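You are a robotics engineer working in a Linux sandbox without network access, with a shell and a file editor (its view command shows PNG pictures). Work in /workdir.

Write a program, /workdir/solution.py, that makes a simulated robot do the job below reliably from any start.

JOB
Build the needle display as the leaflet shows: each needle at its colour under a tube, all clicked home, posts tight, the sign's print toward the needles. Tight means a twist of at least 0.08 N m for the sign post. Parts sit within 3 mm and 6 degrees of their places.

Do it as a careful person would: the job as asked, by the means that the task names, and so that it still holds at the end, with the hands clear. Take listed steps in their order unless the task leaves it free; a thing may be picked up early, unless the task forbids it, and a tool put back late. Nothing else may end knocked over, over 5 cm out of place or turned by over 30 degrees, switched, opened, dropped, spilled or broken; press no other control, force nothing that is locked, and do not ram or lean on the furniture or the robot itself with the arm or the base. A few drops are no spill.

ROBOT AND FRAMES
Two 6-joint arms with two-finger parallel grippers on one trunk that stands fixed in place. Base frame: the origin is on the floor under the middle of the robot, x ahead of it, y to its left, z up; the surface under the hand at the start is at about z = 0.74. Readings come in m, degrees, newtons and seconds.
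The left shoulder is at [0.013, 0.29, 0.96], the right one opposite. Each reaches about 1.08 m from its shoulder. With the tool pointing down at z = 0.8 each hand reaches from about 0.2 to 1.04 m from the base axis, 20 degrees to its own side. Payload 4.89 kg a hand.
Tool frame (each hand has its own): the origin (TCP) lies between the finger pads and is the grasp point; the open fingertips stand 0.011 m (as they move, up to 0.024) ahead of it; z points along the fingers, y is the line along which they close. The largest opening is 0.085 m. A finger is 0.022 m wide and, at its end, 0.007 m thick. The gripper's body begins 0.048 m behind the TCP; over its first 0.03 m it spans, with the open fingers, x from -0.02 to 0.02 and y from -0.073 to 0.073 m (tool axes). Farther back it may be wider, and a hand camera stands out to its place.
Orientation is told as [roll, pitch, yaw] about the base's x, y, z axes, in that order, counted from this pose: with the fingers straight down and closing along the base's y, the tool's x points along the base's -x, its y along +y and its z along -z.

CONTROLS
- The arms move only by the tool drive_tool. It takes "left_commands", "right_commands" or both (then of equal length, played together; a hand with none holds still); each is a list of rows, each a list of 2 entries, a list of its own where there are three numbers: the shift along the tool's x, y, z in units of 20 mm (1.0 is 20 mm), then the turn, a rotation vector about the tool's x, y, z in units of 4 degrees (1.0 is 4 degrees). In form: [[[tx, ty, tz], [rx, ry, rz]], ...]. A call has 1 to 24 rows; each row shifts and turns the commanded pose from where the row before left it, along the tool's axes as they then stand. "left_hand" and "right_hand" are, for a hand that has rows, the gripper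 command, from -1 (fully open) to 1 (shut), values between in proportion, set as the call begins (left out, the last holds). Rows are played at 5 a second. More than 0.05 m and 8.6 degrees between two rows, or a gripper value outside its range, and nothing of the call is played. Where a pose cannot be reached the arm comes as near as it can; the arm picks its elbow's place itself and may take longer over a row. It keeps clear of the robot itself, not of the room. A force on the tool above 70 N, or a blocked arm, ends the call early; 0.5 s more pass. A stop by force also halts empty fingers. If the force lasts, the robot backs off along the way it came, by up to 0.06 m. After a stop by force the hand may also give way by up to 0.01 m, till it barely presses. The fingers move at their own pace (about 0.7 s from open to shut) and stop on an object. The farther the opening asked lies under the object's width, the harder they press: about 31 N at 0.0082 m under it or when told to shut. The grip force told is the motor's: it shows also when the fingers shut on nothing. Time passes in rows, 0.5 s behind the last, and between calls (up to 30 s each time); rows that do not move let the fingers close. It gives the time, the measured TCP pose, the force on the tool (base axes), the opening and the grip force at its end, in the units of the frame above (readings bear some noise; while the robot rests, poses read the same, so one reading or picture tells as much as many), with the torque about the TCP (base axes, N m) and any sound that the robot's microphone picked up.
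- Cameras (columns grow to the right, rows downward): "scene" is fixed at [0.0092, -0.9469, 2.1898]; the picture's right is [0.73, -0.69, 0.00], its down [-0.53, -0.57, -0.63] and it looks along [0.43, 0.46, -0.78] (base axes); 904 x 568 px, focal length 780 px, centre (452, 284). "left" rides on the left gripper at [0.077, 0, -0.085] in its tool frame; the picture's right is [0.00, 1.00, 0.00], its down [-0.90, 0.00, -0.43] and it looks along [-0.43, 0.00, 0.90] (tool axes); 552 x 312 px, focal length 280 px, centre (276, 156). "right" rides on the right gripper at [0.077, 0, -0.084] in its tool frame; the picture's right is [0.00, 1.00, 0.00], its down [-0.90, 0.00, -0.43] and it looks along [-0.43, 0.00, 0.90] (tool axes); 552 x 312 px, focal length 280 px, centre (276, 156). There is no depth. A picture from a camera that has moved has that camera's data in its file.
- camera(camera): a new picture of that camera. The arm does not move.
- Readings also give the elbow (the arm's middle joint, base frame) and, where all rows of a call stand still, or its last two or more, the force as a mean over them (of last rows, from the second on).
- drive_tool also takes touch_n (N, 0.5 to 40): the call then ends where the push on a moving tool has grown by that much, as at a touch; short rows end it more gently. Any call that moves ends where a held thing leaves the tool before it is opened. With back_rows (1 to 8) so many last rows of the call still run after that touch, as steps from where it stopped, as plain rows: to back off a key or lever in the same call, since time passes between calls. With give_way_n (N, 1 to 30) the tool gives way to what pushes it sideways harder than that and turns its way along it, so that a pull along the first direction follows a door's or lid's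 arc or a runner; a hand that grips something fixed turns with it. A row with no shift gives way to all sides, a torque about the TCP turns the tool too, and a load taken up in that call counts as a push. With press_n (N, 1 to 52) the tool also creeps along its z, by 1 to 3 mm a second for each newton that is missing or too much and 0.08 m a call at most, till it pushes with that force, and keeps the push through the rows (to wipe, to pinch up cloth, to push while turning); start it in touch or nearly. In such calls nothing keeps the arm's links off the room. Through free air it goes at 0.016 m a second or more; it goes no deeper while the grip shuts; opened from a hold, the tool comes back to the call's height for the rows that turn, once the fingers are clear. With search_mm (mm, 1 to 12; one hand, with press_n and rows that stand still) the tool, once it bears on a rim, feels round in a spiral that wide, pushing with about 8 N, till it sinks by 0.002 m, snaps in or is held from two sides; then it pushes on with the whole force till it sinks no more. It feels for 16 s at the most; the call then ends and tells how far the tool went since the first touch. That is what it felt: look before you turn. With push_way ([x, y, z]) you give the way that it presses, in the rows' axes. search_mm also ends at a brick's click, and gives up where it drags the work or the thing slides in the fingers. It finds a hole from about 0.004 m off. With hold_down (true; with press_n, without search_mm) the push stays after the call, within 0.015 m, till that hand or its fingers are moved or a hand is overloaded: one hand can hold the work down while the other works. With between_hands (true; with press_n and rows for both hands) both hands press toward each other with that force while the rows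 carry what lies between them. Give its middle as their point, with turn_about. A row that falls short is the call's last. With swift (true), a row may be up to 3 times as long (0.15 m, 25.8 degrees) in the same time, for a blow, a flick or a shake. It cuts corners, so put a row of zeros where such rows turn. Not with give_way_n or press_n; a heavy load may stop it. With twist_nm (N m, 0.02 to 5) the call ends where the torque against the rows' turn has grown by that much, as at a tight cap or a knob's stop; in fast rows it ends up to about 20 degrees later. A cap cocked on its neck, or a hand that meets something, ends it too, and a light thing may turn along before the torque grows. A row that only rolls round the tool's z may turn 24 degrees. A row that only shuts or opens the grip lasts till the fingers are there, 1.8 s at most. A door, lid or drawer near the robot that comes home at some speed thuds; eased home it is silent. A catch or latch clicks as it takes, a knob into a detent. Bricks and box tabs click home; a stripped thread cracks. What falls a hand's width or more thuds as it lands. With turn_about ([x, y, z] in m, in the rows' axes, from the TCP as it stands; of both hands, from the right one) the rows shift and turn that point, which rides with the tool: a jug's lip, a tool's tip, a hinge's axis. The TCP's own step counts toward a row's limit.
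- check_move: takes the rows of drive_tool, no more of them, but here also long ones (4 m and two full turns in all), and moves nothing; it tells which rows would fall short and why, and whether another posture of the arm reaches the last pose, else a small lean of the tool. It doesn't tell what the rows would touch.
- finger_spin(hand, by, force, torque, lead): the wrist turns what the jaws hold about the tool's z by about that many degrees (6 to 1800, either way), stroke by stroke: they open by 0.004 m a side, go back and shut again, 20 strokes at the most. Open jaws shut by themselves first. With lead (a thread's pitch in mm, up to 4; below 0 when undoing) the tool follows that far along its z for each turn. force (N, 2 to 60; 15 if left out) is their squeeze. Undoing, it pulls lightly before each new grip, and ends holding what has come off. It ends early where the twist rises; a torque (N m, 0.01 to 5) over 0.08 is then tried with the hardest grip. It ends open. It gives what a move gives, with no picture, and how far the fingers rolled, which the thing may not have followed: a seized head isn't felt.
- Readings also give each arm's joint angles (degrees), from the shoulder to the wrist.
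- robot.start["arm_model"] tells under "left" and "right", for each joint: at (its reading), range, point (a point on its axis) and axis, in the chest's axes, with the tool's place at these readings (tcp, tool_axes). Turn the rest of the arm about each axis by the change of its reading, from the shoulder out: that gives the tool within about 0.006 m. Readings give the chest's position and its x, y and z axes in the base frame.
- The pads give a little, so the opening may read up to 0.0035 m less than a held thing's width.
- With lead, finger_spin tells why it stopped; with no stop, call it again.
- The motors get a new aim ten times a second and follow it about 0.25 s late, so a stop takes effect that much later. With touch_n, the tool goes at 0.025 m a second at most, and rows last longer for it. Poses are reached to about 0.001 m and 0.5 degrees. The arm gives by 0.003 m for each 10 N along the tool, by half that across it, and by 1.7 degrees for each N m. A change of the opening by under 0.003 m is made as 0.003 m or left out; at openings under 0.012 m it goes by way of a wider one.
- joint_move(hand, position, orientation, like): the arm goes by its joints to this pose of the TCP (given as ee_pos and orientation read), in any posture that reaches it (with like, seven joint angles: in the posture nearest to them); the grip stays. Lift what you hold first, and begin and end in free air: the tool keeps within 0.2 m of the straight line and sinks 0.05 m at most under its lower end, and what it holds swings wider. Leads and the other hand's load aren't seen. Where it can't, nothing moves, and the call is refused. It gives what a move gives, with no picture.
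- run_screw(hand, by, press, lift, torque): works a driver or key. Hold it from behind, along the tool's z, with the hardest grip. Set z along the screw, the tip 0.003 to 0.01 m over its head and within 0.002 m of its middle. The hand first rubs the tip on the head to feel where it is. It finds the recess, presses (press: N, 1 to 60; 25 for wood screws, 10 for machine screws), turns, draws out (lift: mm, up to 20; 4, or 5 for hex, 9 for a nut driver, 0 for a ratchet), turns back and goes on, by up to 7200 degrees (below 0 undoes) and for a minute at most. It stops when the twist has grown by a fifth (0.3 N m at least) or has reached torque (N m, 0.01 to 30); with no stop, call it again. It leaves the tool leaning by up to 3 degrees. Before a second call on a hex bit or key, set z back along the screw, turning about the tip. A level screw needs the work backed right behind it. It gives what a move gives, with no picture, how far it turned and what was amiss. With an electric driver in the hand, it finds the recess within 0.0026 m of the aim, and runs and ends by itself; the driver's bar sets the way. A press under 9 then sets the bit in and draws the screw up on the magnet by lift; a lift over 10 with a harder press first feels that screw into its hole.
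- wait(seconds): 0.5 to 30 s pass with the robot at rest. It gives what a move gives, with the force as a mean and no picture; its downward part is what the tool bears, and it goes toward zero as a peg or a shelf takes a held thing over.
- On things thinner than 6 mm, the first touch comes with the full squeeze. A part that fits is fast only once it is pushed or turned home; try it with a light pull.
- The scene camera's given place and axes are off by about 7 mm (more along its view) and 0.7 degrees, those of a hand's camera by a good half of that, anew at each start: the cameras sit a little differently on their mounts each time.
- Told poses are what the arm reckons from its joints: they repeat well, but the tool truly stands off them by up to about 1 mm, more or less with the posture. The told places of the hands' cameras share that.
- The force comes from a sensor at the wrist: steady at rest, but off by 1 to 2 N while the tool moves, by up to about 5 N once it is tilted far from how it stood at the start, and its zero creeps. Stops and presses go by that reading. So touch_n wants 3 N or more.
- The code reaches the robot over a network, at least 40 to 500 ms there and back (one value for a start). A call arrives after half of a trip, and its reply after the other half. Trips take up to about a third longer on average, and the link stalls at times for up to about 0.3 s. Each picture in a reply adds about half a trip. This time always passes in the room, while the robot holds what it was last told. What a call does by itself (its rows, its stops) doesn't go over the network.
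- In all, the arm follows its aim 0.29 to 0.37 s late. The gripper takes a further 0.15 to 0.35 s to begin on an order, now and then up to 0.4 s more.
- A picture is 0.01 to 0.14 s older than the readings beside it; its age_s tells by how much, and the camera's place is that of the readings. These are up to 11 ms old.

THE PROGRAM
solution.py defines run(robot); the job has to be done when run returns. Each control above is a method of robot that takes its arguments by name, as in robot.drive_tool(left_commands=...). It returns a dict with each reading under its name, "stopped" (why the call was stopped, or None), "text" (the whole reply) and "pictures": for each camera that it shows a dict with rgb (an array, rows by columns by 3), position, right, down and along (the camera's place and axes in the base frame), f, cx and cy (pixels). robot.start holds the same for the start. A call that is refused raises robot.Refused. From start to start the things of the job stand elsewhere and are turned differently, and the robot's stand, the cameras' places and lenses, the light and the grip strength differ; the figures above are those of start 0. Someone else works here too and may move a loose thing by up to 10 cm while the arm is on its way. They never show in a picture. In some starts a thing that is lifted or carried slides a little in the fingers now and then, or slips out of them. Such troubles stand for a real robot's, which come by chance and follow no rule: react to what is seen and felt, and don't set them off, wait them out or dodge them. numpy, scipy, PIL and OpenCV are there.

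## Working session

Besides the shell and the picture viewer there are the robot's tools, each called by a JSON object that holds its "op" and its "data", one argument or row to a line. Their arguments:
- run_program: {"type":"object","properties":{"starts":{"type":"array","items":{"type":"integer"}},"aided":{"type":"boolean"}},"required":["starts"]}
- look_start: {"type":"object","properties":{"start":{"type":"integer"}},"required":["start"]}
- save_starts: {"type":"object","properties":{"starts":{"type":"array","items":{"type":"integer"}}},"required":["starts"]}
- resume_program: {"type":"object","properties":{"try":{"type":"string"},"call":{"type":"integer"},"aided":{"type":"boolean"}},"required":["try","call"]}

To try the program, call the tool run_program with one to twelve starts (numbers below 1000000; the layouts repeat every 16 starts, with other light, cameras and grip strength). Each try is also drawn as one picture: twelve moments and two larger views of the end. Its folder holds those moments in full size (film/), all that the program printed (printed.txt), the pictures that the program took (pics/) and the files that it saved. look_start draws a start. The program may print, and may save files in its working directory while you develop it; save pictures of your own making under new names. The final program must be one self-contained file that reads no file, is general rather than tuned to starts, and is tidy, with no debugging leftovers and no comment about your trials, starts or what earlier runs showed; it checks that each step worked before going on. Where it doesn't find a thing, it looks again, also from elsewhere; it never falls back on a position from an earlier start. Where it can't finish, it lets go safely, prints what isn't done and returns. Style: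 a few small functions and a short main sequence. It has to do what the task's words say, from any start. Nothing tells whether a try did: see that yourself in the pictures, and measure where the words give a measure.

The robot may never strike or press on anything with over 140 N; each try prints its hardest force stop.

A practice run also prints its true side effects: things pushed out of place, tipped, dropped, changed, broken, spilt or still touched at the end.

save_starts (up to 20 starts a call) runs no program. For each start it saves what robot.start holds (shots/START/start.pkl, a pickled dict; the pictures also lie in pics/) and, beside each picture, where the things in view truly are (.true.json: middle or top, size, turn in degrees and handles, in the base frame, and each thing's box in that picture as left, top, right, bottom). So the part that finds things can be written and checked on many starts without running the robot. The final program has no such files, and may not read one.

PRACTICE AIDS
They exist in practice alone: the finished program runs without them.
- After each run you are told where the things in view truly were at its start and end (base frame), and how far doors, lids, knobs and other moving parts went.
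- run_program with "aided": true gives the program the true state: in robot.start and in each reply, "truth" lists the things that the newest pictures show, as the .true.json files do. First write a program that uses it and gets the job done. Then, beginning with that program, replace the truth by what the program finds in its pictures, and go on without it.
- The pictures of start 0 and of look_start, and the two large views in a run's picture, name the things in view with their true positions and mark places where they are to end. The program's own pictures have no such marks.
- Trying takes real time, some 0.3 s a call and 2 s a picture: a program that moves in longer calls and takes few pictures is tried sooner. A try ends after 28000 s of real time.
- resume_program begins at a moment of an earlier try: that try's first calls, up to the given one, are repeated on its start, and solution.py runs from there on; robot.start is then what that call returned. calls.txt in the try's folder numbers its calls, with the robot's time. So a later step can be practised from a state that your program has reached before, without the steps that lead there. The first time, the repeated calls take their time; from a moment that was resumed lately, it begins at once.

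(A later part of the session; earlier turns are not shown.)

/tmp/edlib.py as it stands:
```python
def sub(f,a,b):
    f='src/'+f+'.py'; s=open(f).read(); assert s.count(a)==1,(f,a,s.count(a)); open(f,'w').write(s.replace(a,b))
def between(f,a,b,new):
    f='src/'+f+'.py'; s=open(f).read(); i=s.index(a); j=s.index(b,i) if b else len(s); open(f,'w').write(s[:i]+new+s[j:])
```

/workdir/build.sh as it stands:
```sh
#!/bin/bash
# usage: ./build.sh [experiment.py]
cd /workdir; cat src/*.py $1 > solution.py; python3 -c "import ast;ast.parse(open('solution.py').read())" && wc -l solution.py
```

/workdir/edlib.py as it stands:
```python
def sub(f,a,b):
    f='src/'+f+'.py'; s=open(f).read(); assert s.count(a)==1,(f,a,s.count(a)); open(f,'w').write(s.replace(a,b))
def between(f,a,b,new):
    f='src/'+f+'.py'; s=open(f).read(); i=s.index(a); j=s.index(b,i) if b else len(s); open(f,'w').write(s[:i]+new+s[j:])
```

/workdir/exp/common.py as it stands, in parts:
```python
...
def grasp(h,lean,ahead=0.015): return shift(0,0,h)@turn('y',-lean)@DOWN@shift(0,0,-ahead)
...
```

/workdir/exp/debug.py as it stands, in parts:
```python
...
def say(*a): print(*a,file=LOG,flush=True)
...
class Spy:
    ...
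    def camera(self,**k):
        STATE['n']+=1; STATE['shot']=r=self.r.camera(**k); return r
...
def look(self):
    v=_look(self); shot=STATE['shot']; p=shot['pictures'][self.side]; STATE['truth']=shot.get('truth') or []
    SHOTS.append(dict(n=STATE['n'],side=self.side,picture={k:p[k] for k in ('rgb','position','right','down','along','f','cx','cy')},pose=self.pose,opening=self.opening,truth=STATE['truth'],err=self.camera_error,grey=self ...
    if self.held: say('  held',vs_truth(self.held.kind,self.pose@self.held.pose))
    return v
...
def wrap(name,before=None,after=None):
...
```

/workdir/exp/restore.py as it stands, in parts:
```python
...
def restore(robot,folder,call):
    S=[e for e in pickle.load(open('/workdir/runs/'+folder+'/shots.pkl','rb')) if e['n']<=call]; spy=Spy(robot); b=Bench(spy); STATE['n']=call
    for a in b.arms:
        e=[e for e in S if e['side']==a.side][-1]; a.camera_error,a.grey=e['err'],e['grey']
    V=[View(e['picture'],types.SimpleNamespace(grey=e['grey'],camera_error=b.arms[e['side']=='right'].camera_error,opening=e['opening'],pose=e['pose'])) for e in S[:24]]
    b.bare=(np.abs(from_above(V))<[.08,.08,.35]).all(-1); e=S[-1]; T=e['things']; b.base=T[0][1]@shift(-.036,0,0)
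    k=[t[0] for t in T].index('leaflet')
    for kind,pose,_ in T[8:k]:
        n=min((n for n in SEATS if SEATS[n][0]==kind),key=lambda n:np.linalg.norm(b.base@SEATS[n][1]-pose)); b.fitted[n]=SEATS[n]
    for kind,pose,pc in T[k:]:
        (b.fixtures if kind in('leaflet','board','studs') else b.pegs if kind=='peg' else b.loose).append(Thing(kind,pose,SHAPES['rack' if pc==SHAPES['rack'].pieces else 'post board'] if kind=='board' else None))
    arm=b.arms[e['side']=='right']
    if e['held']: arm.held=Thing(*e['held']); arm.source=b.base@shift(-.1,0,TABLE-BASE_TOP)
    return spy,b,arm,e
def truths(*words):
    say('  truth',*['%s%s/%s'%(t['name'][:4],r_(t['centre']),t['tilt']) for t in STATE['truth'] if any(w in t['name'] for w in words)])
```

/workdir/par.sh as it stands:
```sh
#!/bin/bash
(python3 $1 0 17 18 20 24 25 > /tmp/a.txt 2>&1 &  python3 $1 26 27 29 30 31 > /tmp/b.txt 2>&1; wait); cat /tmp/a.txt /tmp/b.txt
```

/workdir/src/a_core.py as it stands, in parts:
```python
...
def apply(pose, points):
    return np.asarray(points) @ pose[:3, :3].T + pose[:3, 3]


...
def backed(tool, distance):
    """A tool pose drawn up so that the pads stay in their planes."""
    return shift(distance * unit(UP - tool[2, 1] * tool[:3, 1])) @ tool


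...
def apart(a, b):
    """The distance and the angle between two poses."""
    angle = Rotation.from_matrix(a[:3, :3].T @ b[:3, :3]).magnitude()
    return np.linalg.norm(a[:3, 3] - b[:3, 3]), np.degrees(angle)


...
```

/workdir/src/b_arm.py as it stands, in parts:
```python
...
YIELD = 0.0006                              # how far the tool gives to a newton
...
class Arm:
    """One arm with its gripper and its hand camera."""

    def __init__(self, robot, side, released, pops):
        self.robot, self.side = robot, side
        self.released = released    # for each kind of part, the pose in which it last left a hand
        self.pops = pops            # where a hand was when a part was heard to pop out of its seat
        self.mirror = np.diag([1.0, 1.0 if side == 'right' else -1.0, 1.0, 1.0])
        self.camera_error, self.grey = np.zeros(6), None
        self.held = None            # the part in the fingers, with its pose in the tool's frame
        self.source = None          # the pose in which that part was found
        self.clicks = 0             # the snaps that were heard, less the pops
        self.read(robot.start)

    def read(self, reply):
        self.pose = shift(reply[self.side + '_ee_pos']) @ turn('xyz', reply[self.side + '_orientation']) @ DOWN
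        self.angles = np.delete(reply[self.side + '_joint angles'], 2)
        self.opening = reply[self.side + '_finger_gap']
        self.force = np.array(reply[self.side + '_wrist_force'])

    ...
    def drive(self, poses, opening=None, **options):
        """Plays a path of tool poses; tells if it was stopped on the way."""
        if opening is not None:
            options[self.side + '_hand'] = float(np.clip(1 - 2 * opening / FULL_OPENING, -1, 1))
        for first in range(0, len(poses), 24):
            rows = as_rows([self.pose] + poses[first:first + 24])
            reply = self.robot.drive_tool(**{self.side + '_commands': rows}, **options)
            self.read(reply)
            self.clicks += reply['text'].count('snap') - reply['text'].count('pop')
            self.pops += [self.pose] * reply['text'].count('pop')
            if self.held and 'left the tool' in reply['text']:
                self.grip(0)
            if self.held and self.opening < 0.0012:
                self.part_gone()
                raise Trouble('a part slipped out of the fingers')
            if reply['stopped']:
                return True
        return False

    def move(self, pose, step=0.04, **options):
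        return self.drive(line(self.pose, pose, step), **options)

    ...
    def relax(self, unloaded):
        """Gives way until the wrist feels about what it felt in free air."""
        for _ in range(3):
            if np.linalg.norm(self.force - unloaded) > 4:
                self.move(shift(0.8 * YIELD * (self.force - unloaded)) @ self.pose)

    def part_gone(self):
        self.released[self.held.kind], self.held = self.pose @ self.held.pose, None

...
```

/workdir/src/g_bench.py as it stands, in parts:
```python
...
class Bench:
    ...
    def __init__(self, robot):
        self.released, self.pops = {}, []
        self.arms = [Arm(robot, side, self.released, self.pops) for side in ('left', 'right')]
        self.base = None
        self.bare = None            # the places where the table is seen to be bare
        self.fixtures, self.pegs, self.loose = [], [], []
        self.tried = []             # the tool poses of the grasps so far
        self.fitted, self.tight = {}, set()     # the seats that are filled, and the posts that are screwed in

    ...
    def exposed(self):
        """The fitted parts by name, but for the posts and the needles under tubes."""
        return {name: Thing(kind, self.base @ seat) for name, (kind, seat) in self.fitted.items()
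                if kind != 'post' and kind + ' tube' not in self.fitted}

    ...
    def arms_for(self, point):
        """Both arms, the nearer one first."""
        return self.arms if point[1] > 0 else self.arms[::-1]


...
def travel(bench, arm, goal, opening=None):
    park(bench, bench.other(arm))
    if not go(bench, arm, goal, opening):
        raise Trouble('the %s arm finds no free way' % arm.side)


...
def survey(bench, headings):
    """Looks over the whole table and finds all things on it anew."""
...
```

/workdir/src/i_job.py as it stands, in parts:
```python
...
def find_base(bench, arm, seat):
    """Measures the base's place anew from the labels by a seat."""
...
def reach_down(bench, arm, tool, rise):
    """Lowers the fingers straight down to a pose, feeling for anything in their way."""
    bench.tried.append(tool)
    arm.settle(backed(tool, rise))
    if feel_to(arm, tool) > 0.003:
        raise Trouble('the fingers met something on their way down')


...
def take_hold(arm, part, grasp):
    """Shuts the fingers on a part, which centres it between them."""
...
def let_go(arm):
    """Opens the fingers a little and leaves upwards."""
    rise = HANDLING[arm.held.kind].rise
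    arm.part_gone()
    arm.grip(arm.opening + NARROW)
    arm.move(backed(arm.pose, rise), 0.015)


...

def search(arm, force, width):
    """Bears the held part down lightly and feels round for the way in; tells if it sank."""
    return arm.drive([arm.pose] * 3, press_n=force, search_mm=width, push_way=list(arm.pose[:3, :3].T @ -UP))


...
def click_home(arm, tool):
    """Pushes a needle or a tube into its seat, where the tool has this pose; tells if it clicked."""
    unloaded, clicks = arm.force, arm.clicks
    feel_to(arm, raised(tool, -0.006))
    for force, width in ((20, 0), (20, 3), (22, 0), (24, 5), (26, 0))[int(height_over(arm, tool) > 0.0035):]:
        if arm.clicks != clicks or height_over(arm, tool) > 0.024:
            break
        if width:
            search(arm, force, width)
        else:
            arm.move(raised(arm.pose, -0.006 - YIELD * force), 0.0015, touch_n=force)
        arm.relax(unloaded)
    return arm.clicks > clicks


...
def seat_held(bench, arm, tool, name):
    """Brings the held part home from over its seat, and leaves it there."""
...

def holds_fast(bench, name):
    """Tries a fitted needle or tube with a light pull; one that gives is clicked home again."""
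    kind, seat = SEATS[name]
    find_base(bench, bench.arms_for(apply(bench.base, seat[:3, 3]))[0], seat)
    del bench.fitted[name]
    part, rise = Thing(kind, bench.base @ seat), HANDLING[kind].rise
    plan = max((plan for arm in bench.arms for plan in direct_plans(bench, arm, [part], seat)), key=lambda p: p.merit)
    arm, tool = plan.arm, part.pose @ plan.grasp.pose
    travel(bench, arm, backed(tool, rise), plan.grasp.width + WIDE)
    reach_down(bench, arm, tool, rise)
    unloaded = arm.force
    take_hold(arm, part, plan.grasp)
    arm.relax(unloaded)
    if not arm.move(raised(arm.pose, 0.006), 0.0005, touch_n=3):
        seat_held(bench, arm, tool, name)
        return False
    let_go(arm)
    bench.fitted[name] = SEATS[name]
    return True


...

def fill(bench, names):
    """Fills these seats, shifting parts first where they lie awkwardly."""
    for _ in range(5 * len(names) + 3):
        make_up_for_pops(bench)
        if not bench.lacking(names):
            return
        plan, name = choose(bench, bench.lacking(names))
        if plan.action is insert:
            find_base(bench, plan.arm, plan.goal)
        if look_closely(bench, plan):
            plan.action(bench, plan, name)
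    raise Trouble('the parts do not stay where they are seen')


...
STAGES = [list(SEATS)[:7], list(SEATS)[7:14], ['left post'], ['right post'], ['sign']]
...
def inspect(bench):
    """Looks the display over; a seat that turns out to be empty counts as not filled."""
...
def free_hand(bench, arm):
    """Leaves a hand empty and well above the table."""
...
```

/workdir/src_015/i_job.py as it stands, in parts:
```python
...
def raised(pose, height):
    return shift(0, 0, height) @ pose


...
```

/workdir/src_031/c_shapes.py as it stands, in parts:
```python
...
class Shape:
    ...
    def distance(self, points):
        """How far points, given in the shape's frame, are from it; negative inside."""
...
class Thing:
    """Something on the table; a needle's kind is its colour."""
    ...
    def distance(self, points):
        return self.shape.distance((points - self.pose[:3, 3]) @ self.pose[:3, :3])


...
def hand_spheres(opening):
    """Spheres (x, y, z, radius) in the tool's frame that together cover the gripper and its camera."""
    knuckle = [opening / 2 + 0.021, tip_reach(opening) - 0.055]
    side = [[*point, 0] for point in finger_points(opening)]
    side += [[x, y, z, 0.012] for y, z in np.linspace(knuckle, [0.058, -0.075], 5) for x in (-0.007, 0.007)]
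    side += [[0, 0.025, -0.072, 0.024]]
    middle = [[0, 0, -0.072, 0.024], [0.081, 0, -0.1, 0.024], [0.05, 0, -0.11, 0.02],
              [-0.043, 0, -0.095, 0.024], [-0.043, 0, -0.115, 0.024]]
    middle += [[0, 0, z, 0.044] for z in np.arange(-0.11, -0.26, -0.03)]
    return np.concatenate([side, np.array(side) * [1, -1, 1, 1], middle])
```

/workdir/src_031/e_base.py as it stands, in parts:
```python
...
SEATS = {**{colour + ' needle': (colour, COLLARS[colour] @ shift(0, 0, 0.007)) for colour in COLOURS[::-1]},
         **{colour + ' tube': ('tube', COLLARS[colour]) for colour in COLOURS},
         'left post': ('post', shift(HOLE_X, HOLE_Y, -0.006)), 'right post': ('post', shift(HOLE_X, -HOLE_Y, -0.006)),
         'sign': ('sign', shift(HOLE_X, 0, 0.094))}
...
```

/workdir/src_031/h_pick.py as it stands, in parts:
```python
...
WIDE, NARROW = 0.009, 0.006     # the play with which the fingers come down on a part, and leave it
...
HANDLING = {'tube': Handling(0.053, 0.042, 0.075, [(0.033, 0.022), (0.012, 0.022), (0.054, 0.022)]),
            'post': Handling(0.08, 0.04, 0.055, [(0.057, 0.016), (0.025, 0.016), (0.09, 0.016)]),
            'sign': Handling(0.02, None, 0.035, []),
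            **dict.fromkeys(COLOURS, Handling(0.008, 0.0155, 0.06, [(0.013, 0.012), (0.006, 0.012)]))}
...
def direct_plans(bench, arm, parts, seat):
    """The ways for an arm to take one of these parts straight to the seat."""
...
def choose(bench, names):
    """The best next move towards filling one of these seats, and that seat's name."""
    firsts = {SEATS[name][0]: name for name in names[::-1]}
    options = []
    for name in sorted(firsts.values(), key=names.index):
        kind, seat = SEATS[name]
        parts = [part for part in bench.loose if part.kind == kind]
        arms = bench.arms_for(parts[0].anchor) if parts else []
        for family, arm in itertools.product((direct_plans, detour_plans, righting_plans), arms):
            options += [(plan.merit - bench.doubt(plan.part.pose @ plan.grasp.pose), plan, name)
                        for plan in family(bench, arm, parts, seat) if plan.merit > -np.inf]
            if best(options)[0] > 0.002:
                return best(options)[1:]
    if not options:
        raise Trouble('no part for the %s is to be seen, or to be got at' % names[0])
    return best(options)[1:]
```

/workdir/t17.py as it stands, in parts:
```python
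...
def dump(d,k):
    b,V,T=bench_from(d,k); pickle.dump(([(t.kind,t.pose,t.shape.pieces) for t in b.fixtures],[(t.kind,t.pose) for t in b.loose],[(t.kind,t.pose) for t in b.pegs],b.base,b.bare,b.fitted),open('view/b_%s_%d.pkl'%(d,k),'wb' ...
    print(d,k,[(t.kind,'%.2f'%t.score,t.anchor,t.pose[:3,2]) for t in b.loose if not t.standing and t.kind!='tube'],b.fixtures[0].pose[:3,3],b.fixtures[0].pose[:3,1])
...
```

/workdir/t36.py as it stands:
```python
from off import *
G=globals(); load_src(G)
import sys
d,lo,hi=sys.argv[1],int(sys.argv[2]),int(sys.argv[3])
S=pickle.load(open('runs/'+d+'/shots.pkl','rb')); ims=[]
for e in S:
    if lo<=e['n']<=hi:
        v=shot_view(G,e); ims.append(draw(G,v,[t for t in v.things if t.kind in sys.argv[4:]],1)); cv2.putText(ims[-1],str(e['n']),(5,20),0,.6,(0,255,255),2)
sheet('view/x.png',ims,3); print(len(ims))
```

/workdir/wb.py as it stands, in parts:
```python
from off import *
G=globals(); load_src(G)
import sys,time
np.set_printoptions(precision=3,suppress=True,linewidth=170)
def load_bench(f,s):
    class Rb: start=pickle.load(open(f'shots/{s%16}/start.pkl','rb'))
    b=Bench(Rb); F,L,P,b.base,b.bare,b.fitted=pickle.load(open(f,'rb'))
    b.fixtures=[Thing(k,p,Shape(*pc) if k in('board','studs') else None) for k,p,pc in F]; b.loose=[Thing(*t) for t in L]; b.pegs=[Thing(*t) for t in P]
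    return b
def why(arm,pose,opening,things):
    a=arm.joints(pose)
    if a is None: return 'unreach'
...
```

```bash
cd /workdir; export OMP_NUM_THREADS=1; python3 - <<'E'
from edlib import *
sub('c_shapes',"""    middle = [[0, 0, -0.072, 0.024], [0.081, 0, -0.1, 0.024], [0.05, 0, -0.11, 0.02],
              [-0.043, 0, -0.095, 0.024], [-0.043, 0, -0.115, 0.024]]
""","""    middle = [[0, 0, -0.028, 0.012], [0, 0, -0.044, 0.014], [0, 0, -0.072, 0.024], [0.081, 0, -0.1, 0.024],
              [0.05, 0, -0.11, 0.02], [-0.043, 0, -0.095, 0.024], [-0.043, 0, -0.115, 0.024]]
""")
sub('c_shapes',"that together cover the gripper and its camera.","that cover the gripper, its throat and its camera.")
sub('b_arm',"""    def __init__(self, robot, side, released, pops):
        self.robot, self.side = robot, side
        self.released = released    # for each kind of part, the pose in which it last left a hand
        self.pops = pops            # where a hand was when a part was heard to pop out of its seat
""","""    def __init__(self, robot, side, bench):
        self.robot, self.side, self.bench = robot, side, bench
""")
sub('b_arm',"""        self.clicks = 0             # the snaps that were heard, less the pops
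""","")
sub('b_arm',"""            self.clicks += reply['text'].count('snap') - reply['text'].count('pop')
            self.pops += [self.pose] * reply['text'].count('pop')
""","""            self.bench.clicks += reply['text'].count('snap') - reply['text'].count('pop')
            if 'pop' in reply['text']:
                self.bench.last_pop = self.pose
""")
sub('b_arm',"self.released[self.held.kind], self.held","self.bench.released[self.held.kind], self.held")
sub('g_bench',"""        self.released, self.pops = {}, []
        self.arms = [Arm(robot, side, self.released, self.pops) for side in ('left', 'right')]
""","""        self.arms = [Arm(robot, side, self) for side in ('left', 'right')]
""")
sub('g_bench',"""        self.fitted, self.tight =""","""        self.released = {}          # for each kind of part, the pose in which it last left a hand
        self.clicks = 0             # how many parts are clicked home, going by the snaps and pops that were heard
        self.last_pop = np.eye(4)   # where the hand was at the last pop
        self.fitted, self.tight =""")
sub('i_job',"unloaded, clicks = arm.force, arm.clicks","unloaded, clicks = arm.force, arm.bench.clicks")
sub('i_job',"if arm.clicks != clicks or","if arm.bench.clicks != clicks or")
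sub('i_job',"return arm.clicks > clicks","return arm.bench.clicks > clicks")
sub('i_job',"""            arm.move(raised(arm.pose, -0.006 - YIELD * force), 0.0015, touch_n=force)
""","""            push(arm, force)
""")
sub('i_job',"""def search(arm, force, width):""","""def push(arm, force):
    arm.move(raised(arm.pose, -0.006 - YIELD * force), 0.0015, touch_n=force)


def search(arm, force, width):""")
between('i_job',"def holds_fast(bench, name):","def fill(bench, names):",'''def press_again(bench, name):
    """Presses a fitted needle or tube down and tries it with a light pull; if it gives, it is seated anew."""
    kind, seat = SEATS[name]
    find_base(bench, bench.arms_for(apply(bench.base, seat[:3, 3]))[0], seat)
    del bench.fitted[name]
    part, rise = Thing(kind, bench.base @ seat), HANDLING[kind].rise
    plan = max((plan for arm in bench.arms for plan in direct_plans(bench, arm, [part], seat)), key=lambda p: p.merit)
    arm, tool = plan.arm, part.pose @ plan.grasp.pose
    travel(bench, arm, backed(tool, rise), plan.grasp.width + WIDE)
    reach_down(bench, arm, tool, rise)
    unloaded = arm.force
    take_hold(arm, part, plan.grasp)
    push(arm, 22)
    arm.relax(unloaded)
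    if arm.move(raised(arm.pose, 0.006), 0.0005, touch_n=3):
        let_go(arm)
        bench.fitted[name] = SEATS[name]
    else:
        seat_held(bench, arm, tool, name)


def make_up_for_pops(bench):
    """Presses the needles and tubes again, from the place of the last pop outwards, until no click is missing."""
    due, parts = sum(kind not in ('post', 'sign') for kind, _ in bench.fitted.values()), bench.exposed()
    for name in 2 * sorted(parts.keys() - {'sign'}, key=lambda name: apart(parts[name].pose, bench.last_pop)[0]):
        if bench.clicks < due:
            press_again(bench, name)
    if bench.clicks < due:
        print('Not done: a part was heard to pop out, and was not found.')
    bench.clicks = due


''')
E
sed -n '/^def click_home/,/^def find_hole/p;/^def seat_held/,/^# ----.*tight/p' src/i_job.py; grep -n "released" src/*.py | cut -c1-170
```

```text
def click_home(arm, tool):
    """Pushes a needle or a tube into its seat, where the tool has this pose; tells if it clicked."""
    unloaded, clicks = arm.force, arm.bench.clicks
    feel_to(arm, raised(tool, -0.006))
    for force, width in ((20, 0), (20, 3), (22, 0), (24, 5), (26, 0))[int(height_over(arm, tool) > 0.0035):]:
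        if arm.bench.clicks != clicks or height_over(arm, tool) > 0.024:
            break
        if width:
            search(arm, force, width)
        else:
            push(arm, force)
        arm.relax(unloaded)
    return arm.bench.clicks > clicks


def find_hole(arm, tool):
def seat_held(bench, arm, tool, name):
    """Brings the held part home from over its seat, and leaves it there."""
    kind = arm.held.kind
    if not {'post': find_hole, 'sign': slip_on}.get(kind, click_home)(arm, tool):
        arm.move(raised(tool, HANDLING[kind].rise), 0.005)
        raise Trouble('the %s did not go into its seat' % name)
    let_go(arm)
    bench.fitted[name] = SEATS[name]


def insert(bench, plan, name):
    """Picks a part up and puts it into the seat of this name."""
    arm = plan.arm
    pick_up(bench, plan)
    tool, view = hover(bench, arm, plan.goal), arm.look()
    labels = find_labels(view)
    if labels and not labels_in_place(view, labels.items(), bench.base, 0.005):
        find_base(bench, arm, plan.goal)
        tool = hover(bench, arm, plan.goal)
    seat_held(bench, arm, tool, name)


def press_again(bench, name):
    """Presses a fitted needle or tube down and tries it with a light pull; if it gives, it is seated anew."""
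    kind, seat = SEATS[name]
    find_base(bench, bench.arms_for(apply(bench.base, seat[:3, 3]))[0], seat)
    del bench.fitted[name]
    part, rise = Thing(kind, bench.base @ seat), HANDLING[kind].rise
    plan = max((plan for arm in bench.arms for plan in direct_plans(bench, arm, [part], seat)), key=lambda p: p.merit)
    arm, tool = plan.arm, part.pose @ plan.grasp.pose
    travel(bench, arm, backed(tool, rise), plan.grasp.width + WIDE)
    reach_down(bench, arm, tool, rise)
    unloaded = arm.force
    take_hold(arm, part, plan.grasp)
    push(arm, 22)
    arm.relax(unloaded)
    if arm.move(raised(arm.pose, 0.006), 0.0005, touch_n=3):
        let_go(arm)
        bench.fitted[name] = SEATS[name]
    else:
        seat_held(bench, arm, tool, name)


def make_up_for_pops(bench):
    """Presses the needles and tubes again, from the place of the last pop outwards, until no click is missing."""
    due, parts = sum(kind not in ('post', 'sign') for kind, _ in bench.fitted.values()), bench.exposed()
    for name in 2 * sorted(parts.keys() - {'sign'}, key=lambda name: apart(parts[name].pose, bench.last_pop)[0]):
        if bench.clicks < due:
            press_again(bench, name)
    if bench.clicks < due:
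        print('Not done: a part was heard to pop out, and was not found.')
    bench.clicks = due


def fill(bench, names):
    """Fills these seats, shifting parts first where they lie awkwardly."""
    for _ in range(5 * len(names) + 3):
        make_up_for_pops(bench)
        if not bench.lacking(names):
            return
        plan, name = choose(bench, bench.lacking(names))
        if plan.action is insert:
            find_base(bench, plan.arm, plan.goal)
        if look_closely(bench, plan):
            plan.action(bench, plan, name)
    raise Trouble('the parts do not stay where they are seen')


# ---------------------------------------------------------------- tightening
src/b_arm.py:100:        self.bench.released[self.held.kind], self.held = self.pose @ self.held.pose, None
src/f_find.py:170:def fit_sign(sign, views, released):
src/f_find.py:178:    if sign.pose[:3, 1] @ released.get('sign', sign.pose)[:3, 1] < 0:
src/f_find.py:209:def find_sign(plan, views, released):
src/f_find.py:212:    clarity, sign = best((trust * fit_sign(sign, best_views(views, sign.anchor, 6), released).clarity, sign)
src/g_bench.py:18:        self.released = {}          # for each kind of part, the pose in which it last left a hand
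src/g_bench.py:156:        return find_sign(plan, views, bench.released)
src/i_job.py:34:    fitted = fit_sign(part, views, bench.released) if part.kind == 'sign' else fit_rod(part, views)
src/i_job.py:342:        elif 'sign' in names or 'sign' not in bench.released:       # a fallen sign may hide the other parts
```

```bash
cd /workdir; export OMP_NUM_THREADS=1; python3 - <<'E'
from edlib import *
sub('i_job',"""was not found.')
    bench.clicks = due
""","""was not found.')
        bench.clicks = due
""")
sub('h_pick',"""        parts = [part for part in bench.loose if part.kind == kind]
""","""        parts, space = [part for part in bench.loose if part.kind == kind], Thing(kind, bench.base @ seat)
        parts = [part for part in parts if space.distance(part.outline).min() < 0.003] or parts     # in the way first
""")
E
sed -i 's/    return spy,b,arm,e/    b.clicks=sum(k not in ("post","sign") for k,_ in b.fitted.values())\n    return spy,b,arm,e/' exp/restore.py
cat > exp/e15.py <<'E'

def run(robot):
    spy,b,arm,e=restore(robot,'031_start112',331); b.clicks-=1; b.last_pop=arm.pose; tool=raised(e['pose'],-HANDLING['tube'].rise)
    try:
        arm.move(raised(tool,HANDLING['tube'].rise),.005); arm.look(); truths('needle','tube')
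        free_hand(b,arm)
        survey(b,[0]); truths('needle')
        fill(b,STAGES[1][:3]); say('clicks',b.clicks)
        for n in list(b.exposed())[-4:]: press_again(b,n); say('clicks',b.clicks)
        inspect(b); truths('needle','tube')
    finally: pickle.dump(SHOTS,open('shots.pkl','wb'))
E
cat >> exp/debug.py <<'E'
wrap('press_again',lambda b,n:say('  !! #%d press_again press_again_%s clicks %d'%(STATE['n'],n.replace(' ','_'),b.clicks)))
E
cat p1.py | head -30; ./build.sh "exp/debug.py exp/restore.py exp/e15.py"
```

```text
"""offline planner test"""
from wb import *
import time
def world(s):
    W,base,bare=pickle.load(open(f'view/w{s}.pkl','rb'))
    class Rb: start=pickle.load(open(f'shots/{s%16}/start.pkl','rb'))
    b=Bench(Rb); T=[Thing(k,p,Shape(*pc) if k in('board','studs') else None) for k,p,pc in W]; b.base=base; b.bare=bare
    b.fixtures=[t for t in T if t.kind in('board','studs','leaflet')]; b.loose=[t for t in T if t not in b.fixtures]
    return b
if __name__=='__main__':
  for s in map(int,sys.argv[1:]):
    b=world(s); o=[]; t0=time.time()
    for names in STAGES:
        for _ in range(30):
            if not b.lacking(names): break
            try: p,name=choose(b,b.lacking(names))
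            except Trouble as e: o.append('!!'+str(e)); break
            lean=np.degrees(np.arccos(-(p.part.pose@p.grasp.pose)[2,2]))
            o.append('%s%s%.0f:%.0f'%(p.arm.side[0].upper(),'' if p.action is insert else '~',lean,p.merit*1000)+('(y%.2f)'%p.part.anchor[1] if (p.part.anchor[1]>0)!=(p.arm.side=='left') else ''))
            if p.action is insert: b.loose.remove(p.part); b.fitted[name]=SEATS[name]
            else: p.part.pose=p.goal
        o.append('|')
    print(s,'%.0fs'%(time.time()-t0),' '.join(o),flush=True)
1651 solution.py
```

{"op": "resume_program", "data": {
  "try": "031_start112",
  "call": 331,
  "aided": true
}}

```text
start 112: the program crashed; ended at 994 s after 79 calls; force stops 0; side effects: sd white is still touched; picture: runs/033_start112/film.png
truly, at the start (base frame, m): header sign middle [0.705, -0.053, 0.757], turned -76.0 degrees; white sample needle middle [0.84, 0.243, 0.779], turned -83.0 degrees; pink sample needle middle [0.787, 0.214, 0.779], turned -83.0 degrees; yellow sample needle middle [0.845, 0.198, 0.779], turned -83.0 degrees; green sample needle middle [0.776, 0.304, 0.779], turned -83.0 degrees; blue sample needle middle [0.792, 0.17, 0.779], turned -83.0 degrees; purple sample needle middle [0.781, 0.259, 0.779], turned -83.0 degrees; orange sample needle middle [0.835, 0.288, 0.779], turned -83.0 degrees; cover tube middle [0.677, -0.341, 0.752], turned -166.0 degrees; cover tube middle [0.634, -0.391, 0.752], turned -15.0 degrees; cover tube middle [0.689, -0.477, 0.752], turned 179.0 degrees; cover tube middle [0.663, -0.512, 0.752], turned 179.0 degrees; cover tube middle [0.782, -0.288, 0.752], turned 46.0 degrees; cover tube middle [0.799, -0.387, 0.764], turned 99.0 degrees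; cover tube middle [0.796, -0.495, 0.764], turned -120.0 degrees; sign post middle [0.954, -0.354, 0.805], turned -69.0 degrees
truly, at the end (base frame, m): header sign middle [0.705, -0.053, 0.757], turned -76.0 degrees; white sample needle middle [0.836, 0.026, 0.799], turned -97.0 degrees; pink sample needle middle [0.836, -0.016, 0.799], turned -99.0 degrees; yellow sample needle middle [0.836, -0.058, 0.799], turned -129.0 degrees; green sample needle middle [0.836, -0.1, 0.799], turned -28.0 degrees; blue sample needle middle [0.836, -0.142, 0.799], turned -131.0 degrees; purple sample needle middle [0.836, -0.184, 0.799], turned -53.0 degrees; orange sample needle middle [0.835, -0.226, 0.799], turned -107.0 degrees; cover tube middle [0.689, -0.477, 0.752], turned 179.0 degrees; cover tube middle [0.663, -0.512, 0.752], turned 179.0 degrees; cover tube middle [0.782, -0.288, 0.752], turned 46.0 degrees; cover tube middle [0.799, -0.387, 0.764], turned 99.0 degrees; cover tube middle [0.796, -0.495, 0.764], turned -120.0 degrees; sign post middle [0.954, -0.354, 0.805], turned -69.0 degrees; sign post middle [0.976, -0.41, 0.805], turned -69.0 degrees; display plinth middle [0.849, -0.1, 0.76], turned -90.0 degrees
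Traceback (most recent call last):
  File "solution.py", line 1648, in run
    fill(b,STAGES[1][:3]); say('clicks',b.clicks)
    ~~~~^^^^^^^^^^^^^^^^^
  File "solution.py", line 1595, in g
    try: r=f(*a,**k)
           ~^^^^^^^^
  File "solution.py", line 1435, in fill
    make_up_for_pops(bench)
    ~~~~~~~~~~~~~~~~^^^^^^^
  File "solution.py", line 1426, in make_up_for_pops
    press_again(bench, name)
    ~~~~~~~~~~~^^^^^^^^^^^^^
  File "solution.py", line 1595, in g
    try: r=f(*a,**k)
           ~^^^^^^^^
  File "solution.py", line 1411, in press_again
    take_hold(arm, part, plan.grasp)
    ~~~~~~~~~^^^^^^^^^^^^^^^^^^^^^^^
  File "solution.py", line 1246, in take_hold
    raise Trouble('the fingers did not get hold of a part')
<run_path>.Trouble: the fingers did not get hold of a part
```

```bash
cd /workdir; cut -c1-300 runs/033_start112/log.txt; python3 t36.py 033_start112 390 410 tube
```

```text
  held err [0,7,1] tilt 0/9
  truth whit[836.0,26.0,799.0]/0 pink[836.0,-16.0,799.0]/0 yell[836.0,-58.0,799.0]/0 gree[836.0,-100.0,799.0]/0 blue[836.0,-142.0,799.0]/0 purp[835.0,-184.0,799.0]/0 oran[835.0,-226.0,799.0]/0 cove[835.0,26.0,871.0]/1 cove[835.0,-22.0,876.0]/9 cove[689.0,-477.0,752.0]/90 cove[663.0,-512.0,752.0]/90 
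   #341 l t814 {'touch_n': 3} off [-0.4,-0.1,13.8] 0.2deg F [-0.7,0.0,1.4] T [-0.04,0.11,-0.03] gap 24.8 row 16: TOUCH
   #342 l t815 ('grip', 0.0308) off [0.0,0.1,0.2] 0.5deg F [-0.5,-1.4,1.6] T [0.08,0.13,0.1] gap 30.8 
   #344 r t819 ('grip', 0.0852) off [-0.2,0.0,0.0] 0.0deg F [0.8,0.5,0.0] T [-0.09,0.12,-0.01] gap 84.8 
   #364 l t851 ('grip', 0.0852) off [0.2,-0.1,0.0] 0.0deg F [-0.9,-0.2,0.0] T [0.04,-0.11,0.0] gap 84.8 
#384 survey si75 tu64 tu62 tu61 tu60 tu57 tu52 po80 po74 [814.3,-101.1]
  truth whit[836.0,26.0,799.0]/0 pink[836.0,-16.0,799.0]/0 yell[836.0,-58.0,799.0]/0 gree[836.0,-100.0,799.0]/0 blue[836.0,-142.0,799.0]/0 purp[835.0,-184.0,799.0]/0 oran[835.0,-226.0,799.0]/0
  !! #384 press_again press_again_pink_needle clicks 7
  base moved [0.1,0.0] yaw -0.07
   #394 r t948 {'touch_n': 4} off [-0.5,0.4,0.4] 0.3deg F [1.1,1.3,2.0] T [-0.28,0.19,0.03] gap 20.4 
   #395 r t949 ('grip', 0) off [-1.0,0.9,-0.2] 0.1deg F [-1.6,2.2,2.2] T [-0.22,0.21,0.02] gap 12.4 
   #396 r t952 {'touch_n': 22} off [0.0,0.0,19.0] 0.4deg F [-2.8,1.5,3.6] T [-0.25,0.23,0.03] gap 12.4 row 11: TOUCH
   #399 r t956 {'touch_n': 3} off [0.0,0.0,-6.1] 0.2deg F [0.7,0.8,2.0] T [-0.18,0.27,0.05] gap 12.4 row 8: TOUCH
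   #400 r t958 ('grip', 0.0184) off [0.7,0.5,0.0] 0.5deg F [1.3,1.4,1.7] T [-0.28,0.21,0.04] gap 18.4 
  !! #401 press_again press_again_white_tube clicks 7
  base moved [-1.2,1.4] yaw 0.06
   #409 l t992 {'touch_n': 4} off [0.2,-0.5,0.7] 0.2deg F [-1.0,-0.7,1.5] T [0.13,-0.06,0.04] gap 33.7 
   #410 l t994 ('grip', 0) off [0.1,0.5,-0.1] 0.1deg F [-0.2,1.5,1.6] T [0.18,-0.03,0.04] gap 1.2 
  !! #410 press_again the fingers did not get hold of a part
  !! #410 fill the fingers did not get hold of a part
3
```

View /workdir/runs/033_start112/film.png

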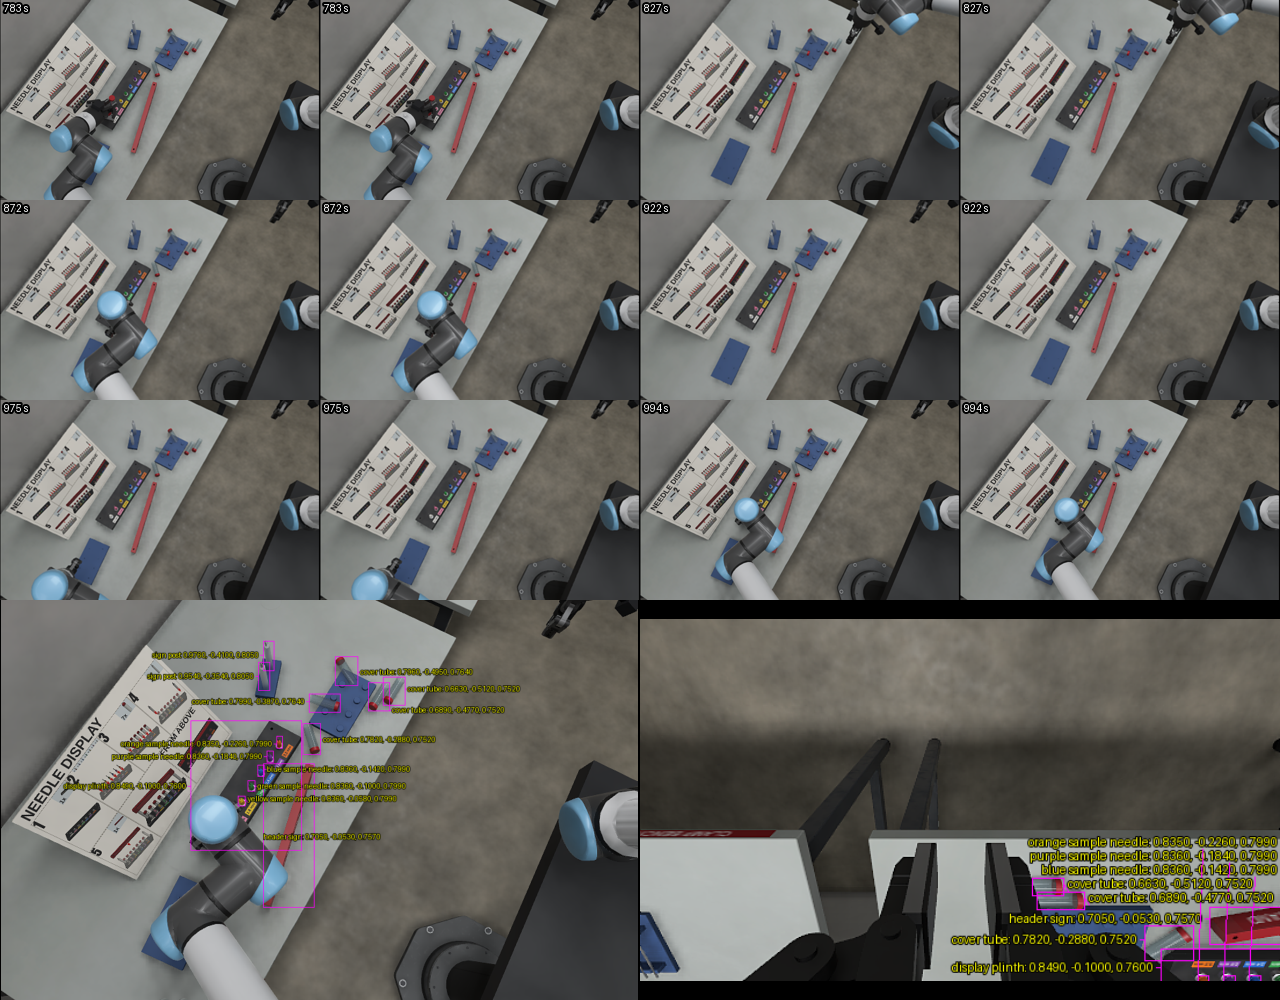

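```bash
cd /workdir; export OMP_NUM_THREADS=1; cat > exp/e15.py <<'E'

def run(robot):
    spy,b,arm,e=restore(robot,'031_start112',336); arm.held=None; b.fitted['pink tube']=SEATS['pink tube']; b.last_pop=raised(e['pose'],-.07)
    try:
        make_up_for_pops(b); say('clicks',b.clicks,len(b.fitted)); truths('tube')
        fill(b,STAGES[1][:4]); say('clicks',b.clicks,len(b.fitted))
        for n in 2*list(b.exposed())[-4:]: press_again(b,n); say('clicks',b.clicks,len(b.fitted))
        inspect(b); truths('needle','tube')
    finally: pickle.dump(SHOTS,open('shots.pkl','wb'))
E
./build.sh "exp/debug.py exp/restore.py exp/e15.py"; ./par.sh p1.py
```

```text
1649 solution.py
Still running in the background as job /tmp/bash_jobs.1000/42c5f3b6cabc (pid 12206).
```

{"op": "resume_program", "data": {
  "try": "031_start112",
  "call": 336,
  "aided": true
}}

```text
start 112: the program crashed; ended at 993 s after 57 calls; force stops 0; side effects: sd tube is still touched; picture: runs/034_start112/film.png
truly, at the start (base frame, m): header sign middle [0.705, -0.053, 0.757], turned -76.0 degrees; white sample needle middle [0.84, 0.243, 0.779], turned -83.0 degrees; pink sample needle middle [0.787, 0.214, 0.779], turned -83.0 degrees; yellow sample needle middle [0.845, 0.198, 0.779], turned -83.0 degrees; green sample needle middle [0.776, 0.304, 0.779], turned -83.0 degrees; blue sample needle middle [0.792, 0.17, 0.779], turned -83.0 degrees; purple sample needle middle [0.781, 0.259, 0.779], turned -83.0 degrees; orange sample needle middle [0.835, 0.288, 0.779], turned -83.0 degrees; cover tube middle [0.677, -0.341, 0.752], turned -166.0 degrees; cover tube middle [0.634, -0.391, 0.752], turned -15.0 degrees; cover tube middle [0.689, -0.477, 0.752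], turned 179.0 degrees; cover tube middle [0.663, -0.512, 0.752], turned 179.0 degrees; cover tube middle [0.782, -0.288, 0.752], turned 46.0 degrees; cover tube middle [0.799, -0.387, 0.764], turned 99.0 degrees; cover tube middle [0.796, -0.495, 0.764], turned -120.0 degrees; sign post middle [0.954, -0.354, 0.805], turned -69.0 degrees
truly, at the end (base frame, m): header sign middle [0.705, -0.053, 0.757], turned -76.0 degrees; white sample needle middle [0.836, 0.026, 0.799], turned -97.0 degrees; pink sample needle middle [0.836, -0.016, 0.799], turned -96.0 degrees; yellow sample needle middle [0.836, -0.058, 0.799], turned -128.0 degrees; green sample needle middle [0.835, -0.1, 0.799], turned -26.0 degrees; blue sample needle middle [0.835, -0.142, 0.799], turned -130.0 degrees; purple sample needle middle [0.835, -0.184, 0.799], turned -53.0 degrees; orange sample needle middle [0.835, -0.226, 0.799], turned -107.0 degrees; cover tube middle [0.836, 0.026, 0.802], turned -130.0 degrees; cover tube middle [0.836, -0.016, 0.802], turned 99.0 degrees; cover tube middle [0.689, -0.477, 0.752], turned 179.0 degrees; cover tube middle [0.663, -0.512, 0.752], turned 179.0 degrees; cover tube middle [0.782, -0.288, 0.752], turned 46.0 degrees; cover tube middle [0.799, -0.387, 0.764], turned 99.0 degrees; cover tube middle [0.838, -0.06, 0.876], turned -107.0 degrees; sign post middle [0.954, -0.354, 0.805], turned -69.0 degrees
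Traceback (most recent call last):
  File "solution.py", line 1646, in run
    fill(b,STAGES[1][:4]); say('clicks',b.clicks,len(b.fitted))
    ~~~~^^^^^^^^^^^^^^^^^
  File "solution.py", line 1595, in g
    try: r=f(*a,**k)
           ~^^^^^^^^
  File "solution.py", line 1442, in fill
    plan.action(bench, plan, name)
    ~~~~~~~~~~~^^^^^^^^^^^^^^^^^^^
  File "solution.py", line 1595, in g
    try: r=f(*a,**k)
           ~^^^^^^^^
  File "solution.py", line 1397, in insert
    seat_held(bench, arm, tool, name)
    ~~~~~~~~~^^^^^^^^^^^^^^^^^^^^^^^^
  File "solution.py", line 1383, in seat_held
    raise Trouble('the %s did not go into its seat' % name)
<run_path>.Trouble: the yellow tube did not go into its seat
```

```bash
cd /workdir; cut -c1-300 runs/034_start112/log.txt; cat /tmp/bash_jobs.1000/42c5f3b6cabc/stdout; cat /tmp/a.txt /tmp/b.txt
```

```text
  !! #336 press_again press_again_pink_tube clicks 8
  base moved [1.0,-1.3] yaw -0.02
   #347 r t850 {'touch_n': 4} off [-0.3,-0.6,0.8] 0.6deg F [1.5,1.6,0.9] T [-0.26,0.22,0.04] gap 33.2 
   #348 r t852 ('grip', 0) off [0.2,0.2,-0.2] 0.0deg F [1.1,2.0,1.4] T [-0.27,0.23,0.03] gap 24.8 
   #349 r t854 {'touch_n': 22} off [-1.4,0.7,17.9] 0.4deg F [-0.1,1.9,2.6] T [-0.16,0.07,0.02] gap 24.5 row 11: TOUCH heard: snap
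   #350 r t857 {'touch_n': 3} off [0.0,0.0,-6.0] 0.1deg F [0.4,1.7,1.5] T [-0.23,0.09,0.02] gap 24.5 row 10: TOUCH
   #351 r t858 ('grip', 0.0305) off [0.5,-0.9,-0.3] 0.0deg F [0.8,1.2,1.4] T [-0.24,0.12,0.03] gap 30.4 
clicks 9 9
  truth cove[836.0,26.0,802.0]/0 cove[836.0,-16.0,803.0]/0 cove[689.0,-477.0,752.0]/90 cove[663.0,-512.0,752.0]/90 cove[782.0,-288.0,752.0]/90 cove[799.0,-387.0,764.0]/90 cove[796.0,-495.0,764.0]/91
#352 choose yellow_tube right lay_down from [825.0,-513.0,764.0] lie lean 90 w 22 merit 4.6
  close 0.58 moved [-0.4,-0.4,0.0] 0.3deg err [1,-1,0] tilt 90/91 
   #358 r t906 {'touch_n': 4} off [0.5,-0.2,-0.2] 0.5deg F [0.9,-0.2,0.8] T [0.02,0.13,-0.01] gap 30.4 
   #359 r t907 ('grip', 0) off [0.1,-0.1,0.0] 0.5deg F [1.0,0.3,0.9] T [-0.06,0.16,0.0] gap 24.0 
   #366 r t920 {'touch_n': 3} off [-0.2,0.1,8.0] 0.1deg F [1.7,0.3,1.4] T [-0.02,0.26,-0.02] gap 24.0 row 17: TOUCH
   #367 r t922 ('grip', 0.03) off [0.0,0.1,0.1] 0.0deg F [1.3,0.2,0.7] T [-0.03,0.21,-0.01] gap 30.4 
#368 choose yellow_tube right insert from [723.0,-260.0,752.0] lie lean 45 w 24 merit 5.5
  base moved [-0.2,-0.2] yaw -0.03
  close 0.63 moved [-1.4,-1.7,0.0] 0.5deg err [1,-1,0] tilt 90/90 
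   #380 r t948 {'touch_n': 4} off [0.0,0.4,0.7] 0.4deg F [0.0,0.1,-2.9] T [0.02,0.32,0.0] gap 33.2 
   #381 r t950 ('grip', 0) off [-0.1,0.0,0.0] 0.0deg F [0.0,0.2,-2.9] T [0.01,0.32,0.0] gap 24.0 
  held err [0,-0,0] tilt 0/1
   #387 r t964 {'touch_n': 4} off [0.5,0.2,14.5] 0.3deg F [-0.1,3.3,3.7] T [-0.63,0.13,-0.08] gap 24.0 row 16: TOUCH
   #388 r t965 {'touch_n': 4} off [0.3,0.1,14.5] 0.1deg F [0.3,3.1,3.5] T [-0.56,0.11,-0.05] gap 24.0 row 3: TOUCH
   #389 r t978 {'press_n': 20, 'search_mm': 3} off [-0.2,4.7,-6.1] 5.2deg F [0.6,3.0,4.3] T [-0.5,0.13,0.01] gap 24.0 row 3: SANK the right went: [-0.0004, 0.0046, -0.0061]
   #390 r t980 {'touch_n': 22} off [-0.2,0.1,18.7] 0.5deg F [1.2,3.8,4.9] T [-0.48,0.07,0.0] gap 24.0 row 10: TOUCH
   #391 r t986 {'press_n': 24, 'search_mm': 5} off [-0.5,-0.5,0.1] 1.5deg F [1.2,3.6,3.2] T [-0.55,0.1,-0.02] gap 24.0 row 3: SANK the right went: [-0.0009, -0.0005, 0.0001]
   #392 r t989 {'touch_n': 26} off [-0.4,0.1,21.4] 0.7deg F [0.0,3.9,5.2] T [-0.6,0.14,-0.05] gap 24.0 row 12: TOUCH
  !! NOT HOME [-1.0,4.5,1.8]
  !! #393 insert the yellow tube did not go into its seat
  !! #393 fill the yellow tube did not go into its seat
1649 solution.py
0 221s L25:7 L25:7 L15:7 L15:7 L15:7 L15:7 L15:7 | R38:7 R38:2 L51:4(y-0.38) R~0:4 R45:6 R~0:4 R45:6 R~1:4 R45:7 R~0:4 R45:7 | R25:7 | R15:7 | R10:7 |
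17 288s L15:7 L15:7 L15:7 L15:8 L15:8 L15:8 L15:8 | R25:7 R45:7 R48:5 R~4:5 R52:7 R~24:5 R52:7 R~0:4 R45:7 R~10:4 R38:7 | R35:7 | R15:8 | R25:7 |
18 157s L15:7 L15:7 L15:7 L15:7 L15:7 L15:7 L15:8 | R35:7 R52:7 R31:4 R~0:4 R52:7 R38:5 R~24:4 R45:6 R~22:3 R38:7 | R45:7 | R15:7 | L35:7 |
26 289s L25:7 L25:7 L15:7 L15:7 L15:7 L15:7 L15:7 | R15:7 R53:7 R38:5 R~26:5 R45:6 R~0:5 R45:6 R~2:4 R52:7 R~0:4 R52:7 | R15:7 | R15:8 | R10:7 |
27 127s L15:7 L15:7 L15:7 L15:7 L15:7 L15:7 L15:7 | R15:7 R15:7 R45:7 R42:7 R65:7 R~2:4 R45:7 R~0:4 R38:7 | R25:7 | R25:7 | L25:7 |
29 108s L15:7 L15:7 L15:7 L15:7 L15:7 L15:8 L15:8 | R15:7 R15:7 R50:7 R52:7 R52:7 R52:7 R~0:4 R38:6 | R25:7 | R15:8 | L25:7 |
30 311s L15:7 L15:7 L15:7 L15:7 L15:7 L15:7 L15:7 | R15:7 R~0:5 R52:7 R~0:4 R45:7 R~0:4 R45:7 R~0:4 R45:6 R~20:3 R45:7 R~0:4 R45:7 | R25:7 | R25:7 | L25:7 |
```

```bash
cd /workdir; python3 - <<'E'
import re,glob,collections
rows=[]
for f in sorted(glob.glob('runs/0[23]*/log.txt')):
    L=open(f).read()
    for blk in re.split(r'\n(?=#\d+ choose)',L):
        m=re.match(r'#(\d+) choose \w+_(tube|needle) (\w+) insert from \S+ (\w+) lean (\d+)',blk)
        if not m or 'home' not in blk.lower(): continue
        seq=[]
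        for l in blk.split('\n'):
            k=re.search(r"\{'press_n': (\d+), 'search_mm': (\d)\} off (\S+) (\S+)deg",l)
            if k: seq.append('S%s %s°%s'%(k[3],k[4],'*' if 'snap' in l else ''))
            k=re.search(r"\{'touch_n': (2\d)\}",l)
            if k: seq.append('P%s'%('*' if 'snap' in l else ''))
        h=re.search(r'held err (\S+ tilt \S+)',blk)
        rows.append((f[5:17],m[1],m[2],m[4],m[5],h and h[1],seq,'FAIL' if 'NOT HOME' in blk else ''))
print(len(rows),collections.Counter((r[2],len(r[6]),r[7]) for r in rows))
for r in rows:
    if len(r[6])>2 or r[7]: print(*r)
import numpy as np
A=[(float(re.search(r' (\S+)°',r[6][0])[1]),len(r[6])) for r in rows if r[6] and r[6][0][0]=='S' and r[2]=='tube']
for lo,hi in((0,1),(1,2),(2,3),(3,4),(4,5),(5,9)): print(lo,hi,collections.Counter(n for a,n in A if lo<=a<hi))
E
```

```text
285 Counter({('needle', 1, ''): 130, ('tube', 1, ''): 96, ('tube', 2, ''): 34, ('needle', 2, ''): 8, ('tube', 4, ''): 6, ('tube', 4, 'FAIL'): 5, ('needle', 0, ''): 3, ('tube', 0, ''): 1, ('tube', 3, ''): 1, ('tube', 5, ''): 1})
020_start82/ 226 tube lie 38 [1,-0,0] tilt 0/0 ['P', 'S[1.9,-0.2,-0.2] 1.6°', 'P', 'S[-0.2,1.0,-1.5] 1.8°*'] 
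020_start83/ 341 tube lie 52 [-1,-4,1] tilt 0/12 ['S[0.0,-0.5,-8.6] 3.2°', 'P', 'S[-2.6,-6.8,-2.2] 1.8°', 'P*'] 
020_start87/ 443 tube lie 38 [-5,-7,0] tilt 0/15 ['S[-2.2,-4.4,-16.3] 3.3°', 'P', 'S[-3.4,2.5,-5.2] 7.7°', 'P'] FAIL
020_start92/ 347 tube lie 38 [1,1,2] tilt 0/1 ['S[-1.9,-2.1,-6.9] 0.5°', 'P', 'S[-1.4,-0.4,-0.1] 2.3°', 'P*'] 
023_start101 266 tube lie 38 [-0,0,0] tilt 0/0 ['S[3.9,1.3,-6.3] 2.5°', 'P', 'S[-0.2,0.7,-0.9] 1.4°', 'P'] FAIL
023_start101 337 tube lie 45 [-2,-7,-2] tilt 0/11 ['P', 'S[-2.1,-7.6,-2.7] 2.1°', 'P*'] 
023_start107 257 tube lie 38 [0,0,-0] tilt 0/1 ['S[2.4,2.5,-5.1] 3.5°', 'P', 'S[0.0,1.5,-2.2] 2.6°', 'P'] FAIL
023_start97/ 374 tube lie 38 [1,1,-0] tilt 0/1 ['S[1.4,4.4,-5.4] 0.9°', 'P', 'S[-0.6,-0.1,-1.1] 3.7°', 'P*'] 
031_start110 518 tube lie 38 [-0,-1,-2] tilt 0/0 ['P', 'S[4.7,0.2,-1.3] 5.6°', 'P', 'S[0.2,0.5,-0.2] 1.7°', 'P*'] 
031_start113 281 tube lie 45 [0,-0,-1] tilt 0/1 ['S[0.8,1.7,-5.2] 5.3°', 'P', 'S[-2.9,-0.5,-0.5] 1.7°', 'P'] FAIL
031_start113 426 tube lie 38 [1,-2,-1] tilt 0/0 ['S[-0.2,-0.4,-4.6] 1.0°', 'P', 'S[-0.6,-0.2,0.0] 1.6°', 'P*'] 
031_start114 226 tube lie 38 [0,-1,1] tilt 0/0 ['S[-0.9,-1.1,-6.0] 0.9°', 'P', 'S[-0.2,-0.4,-0.1] 1.2°', 'P*'] 
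034_start112 368 tube lie 45 [0,-0,0] tilt 0/1 ['S[-0.2,4.7,-6.1] 5.2°', 'P', 'S[-0.5,-0.5,0.1] 1.5°', 'P'] FAIL
0 1 Counter({1: 12, 2: 5, 4: 3})
1 2 Counter({1: 25, 2: 13, 4: 1})
2 3 Counter({1: 11, 2: 9, 4: 1})
3 4 Counter({2: 4, 4: 3, 1: 3})
4 5 Counter({1: 4})
5 9 Counter({2: 2, 4: 2})
```

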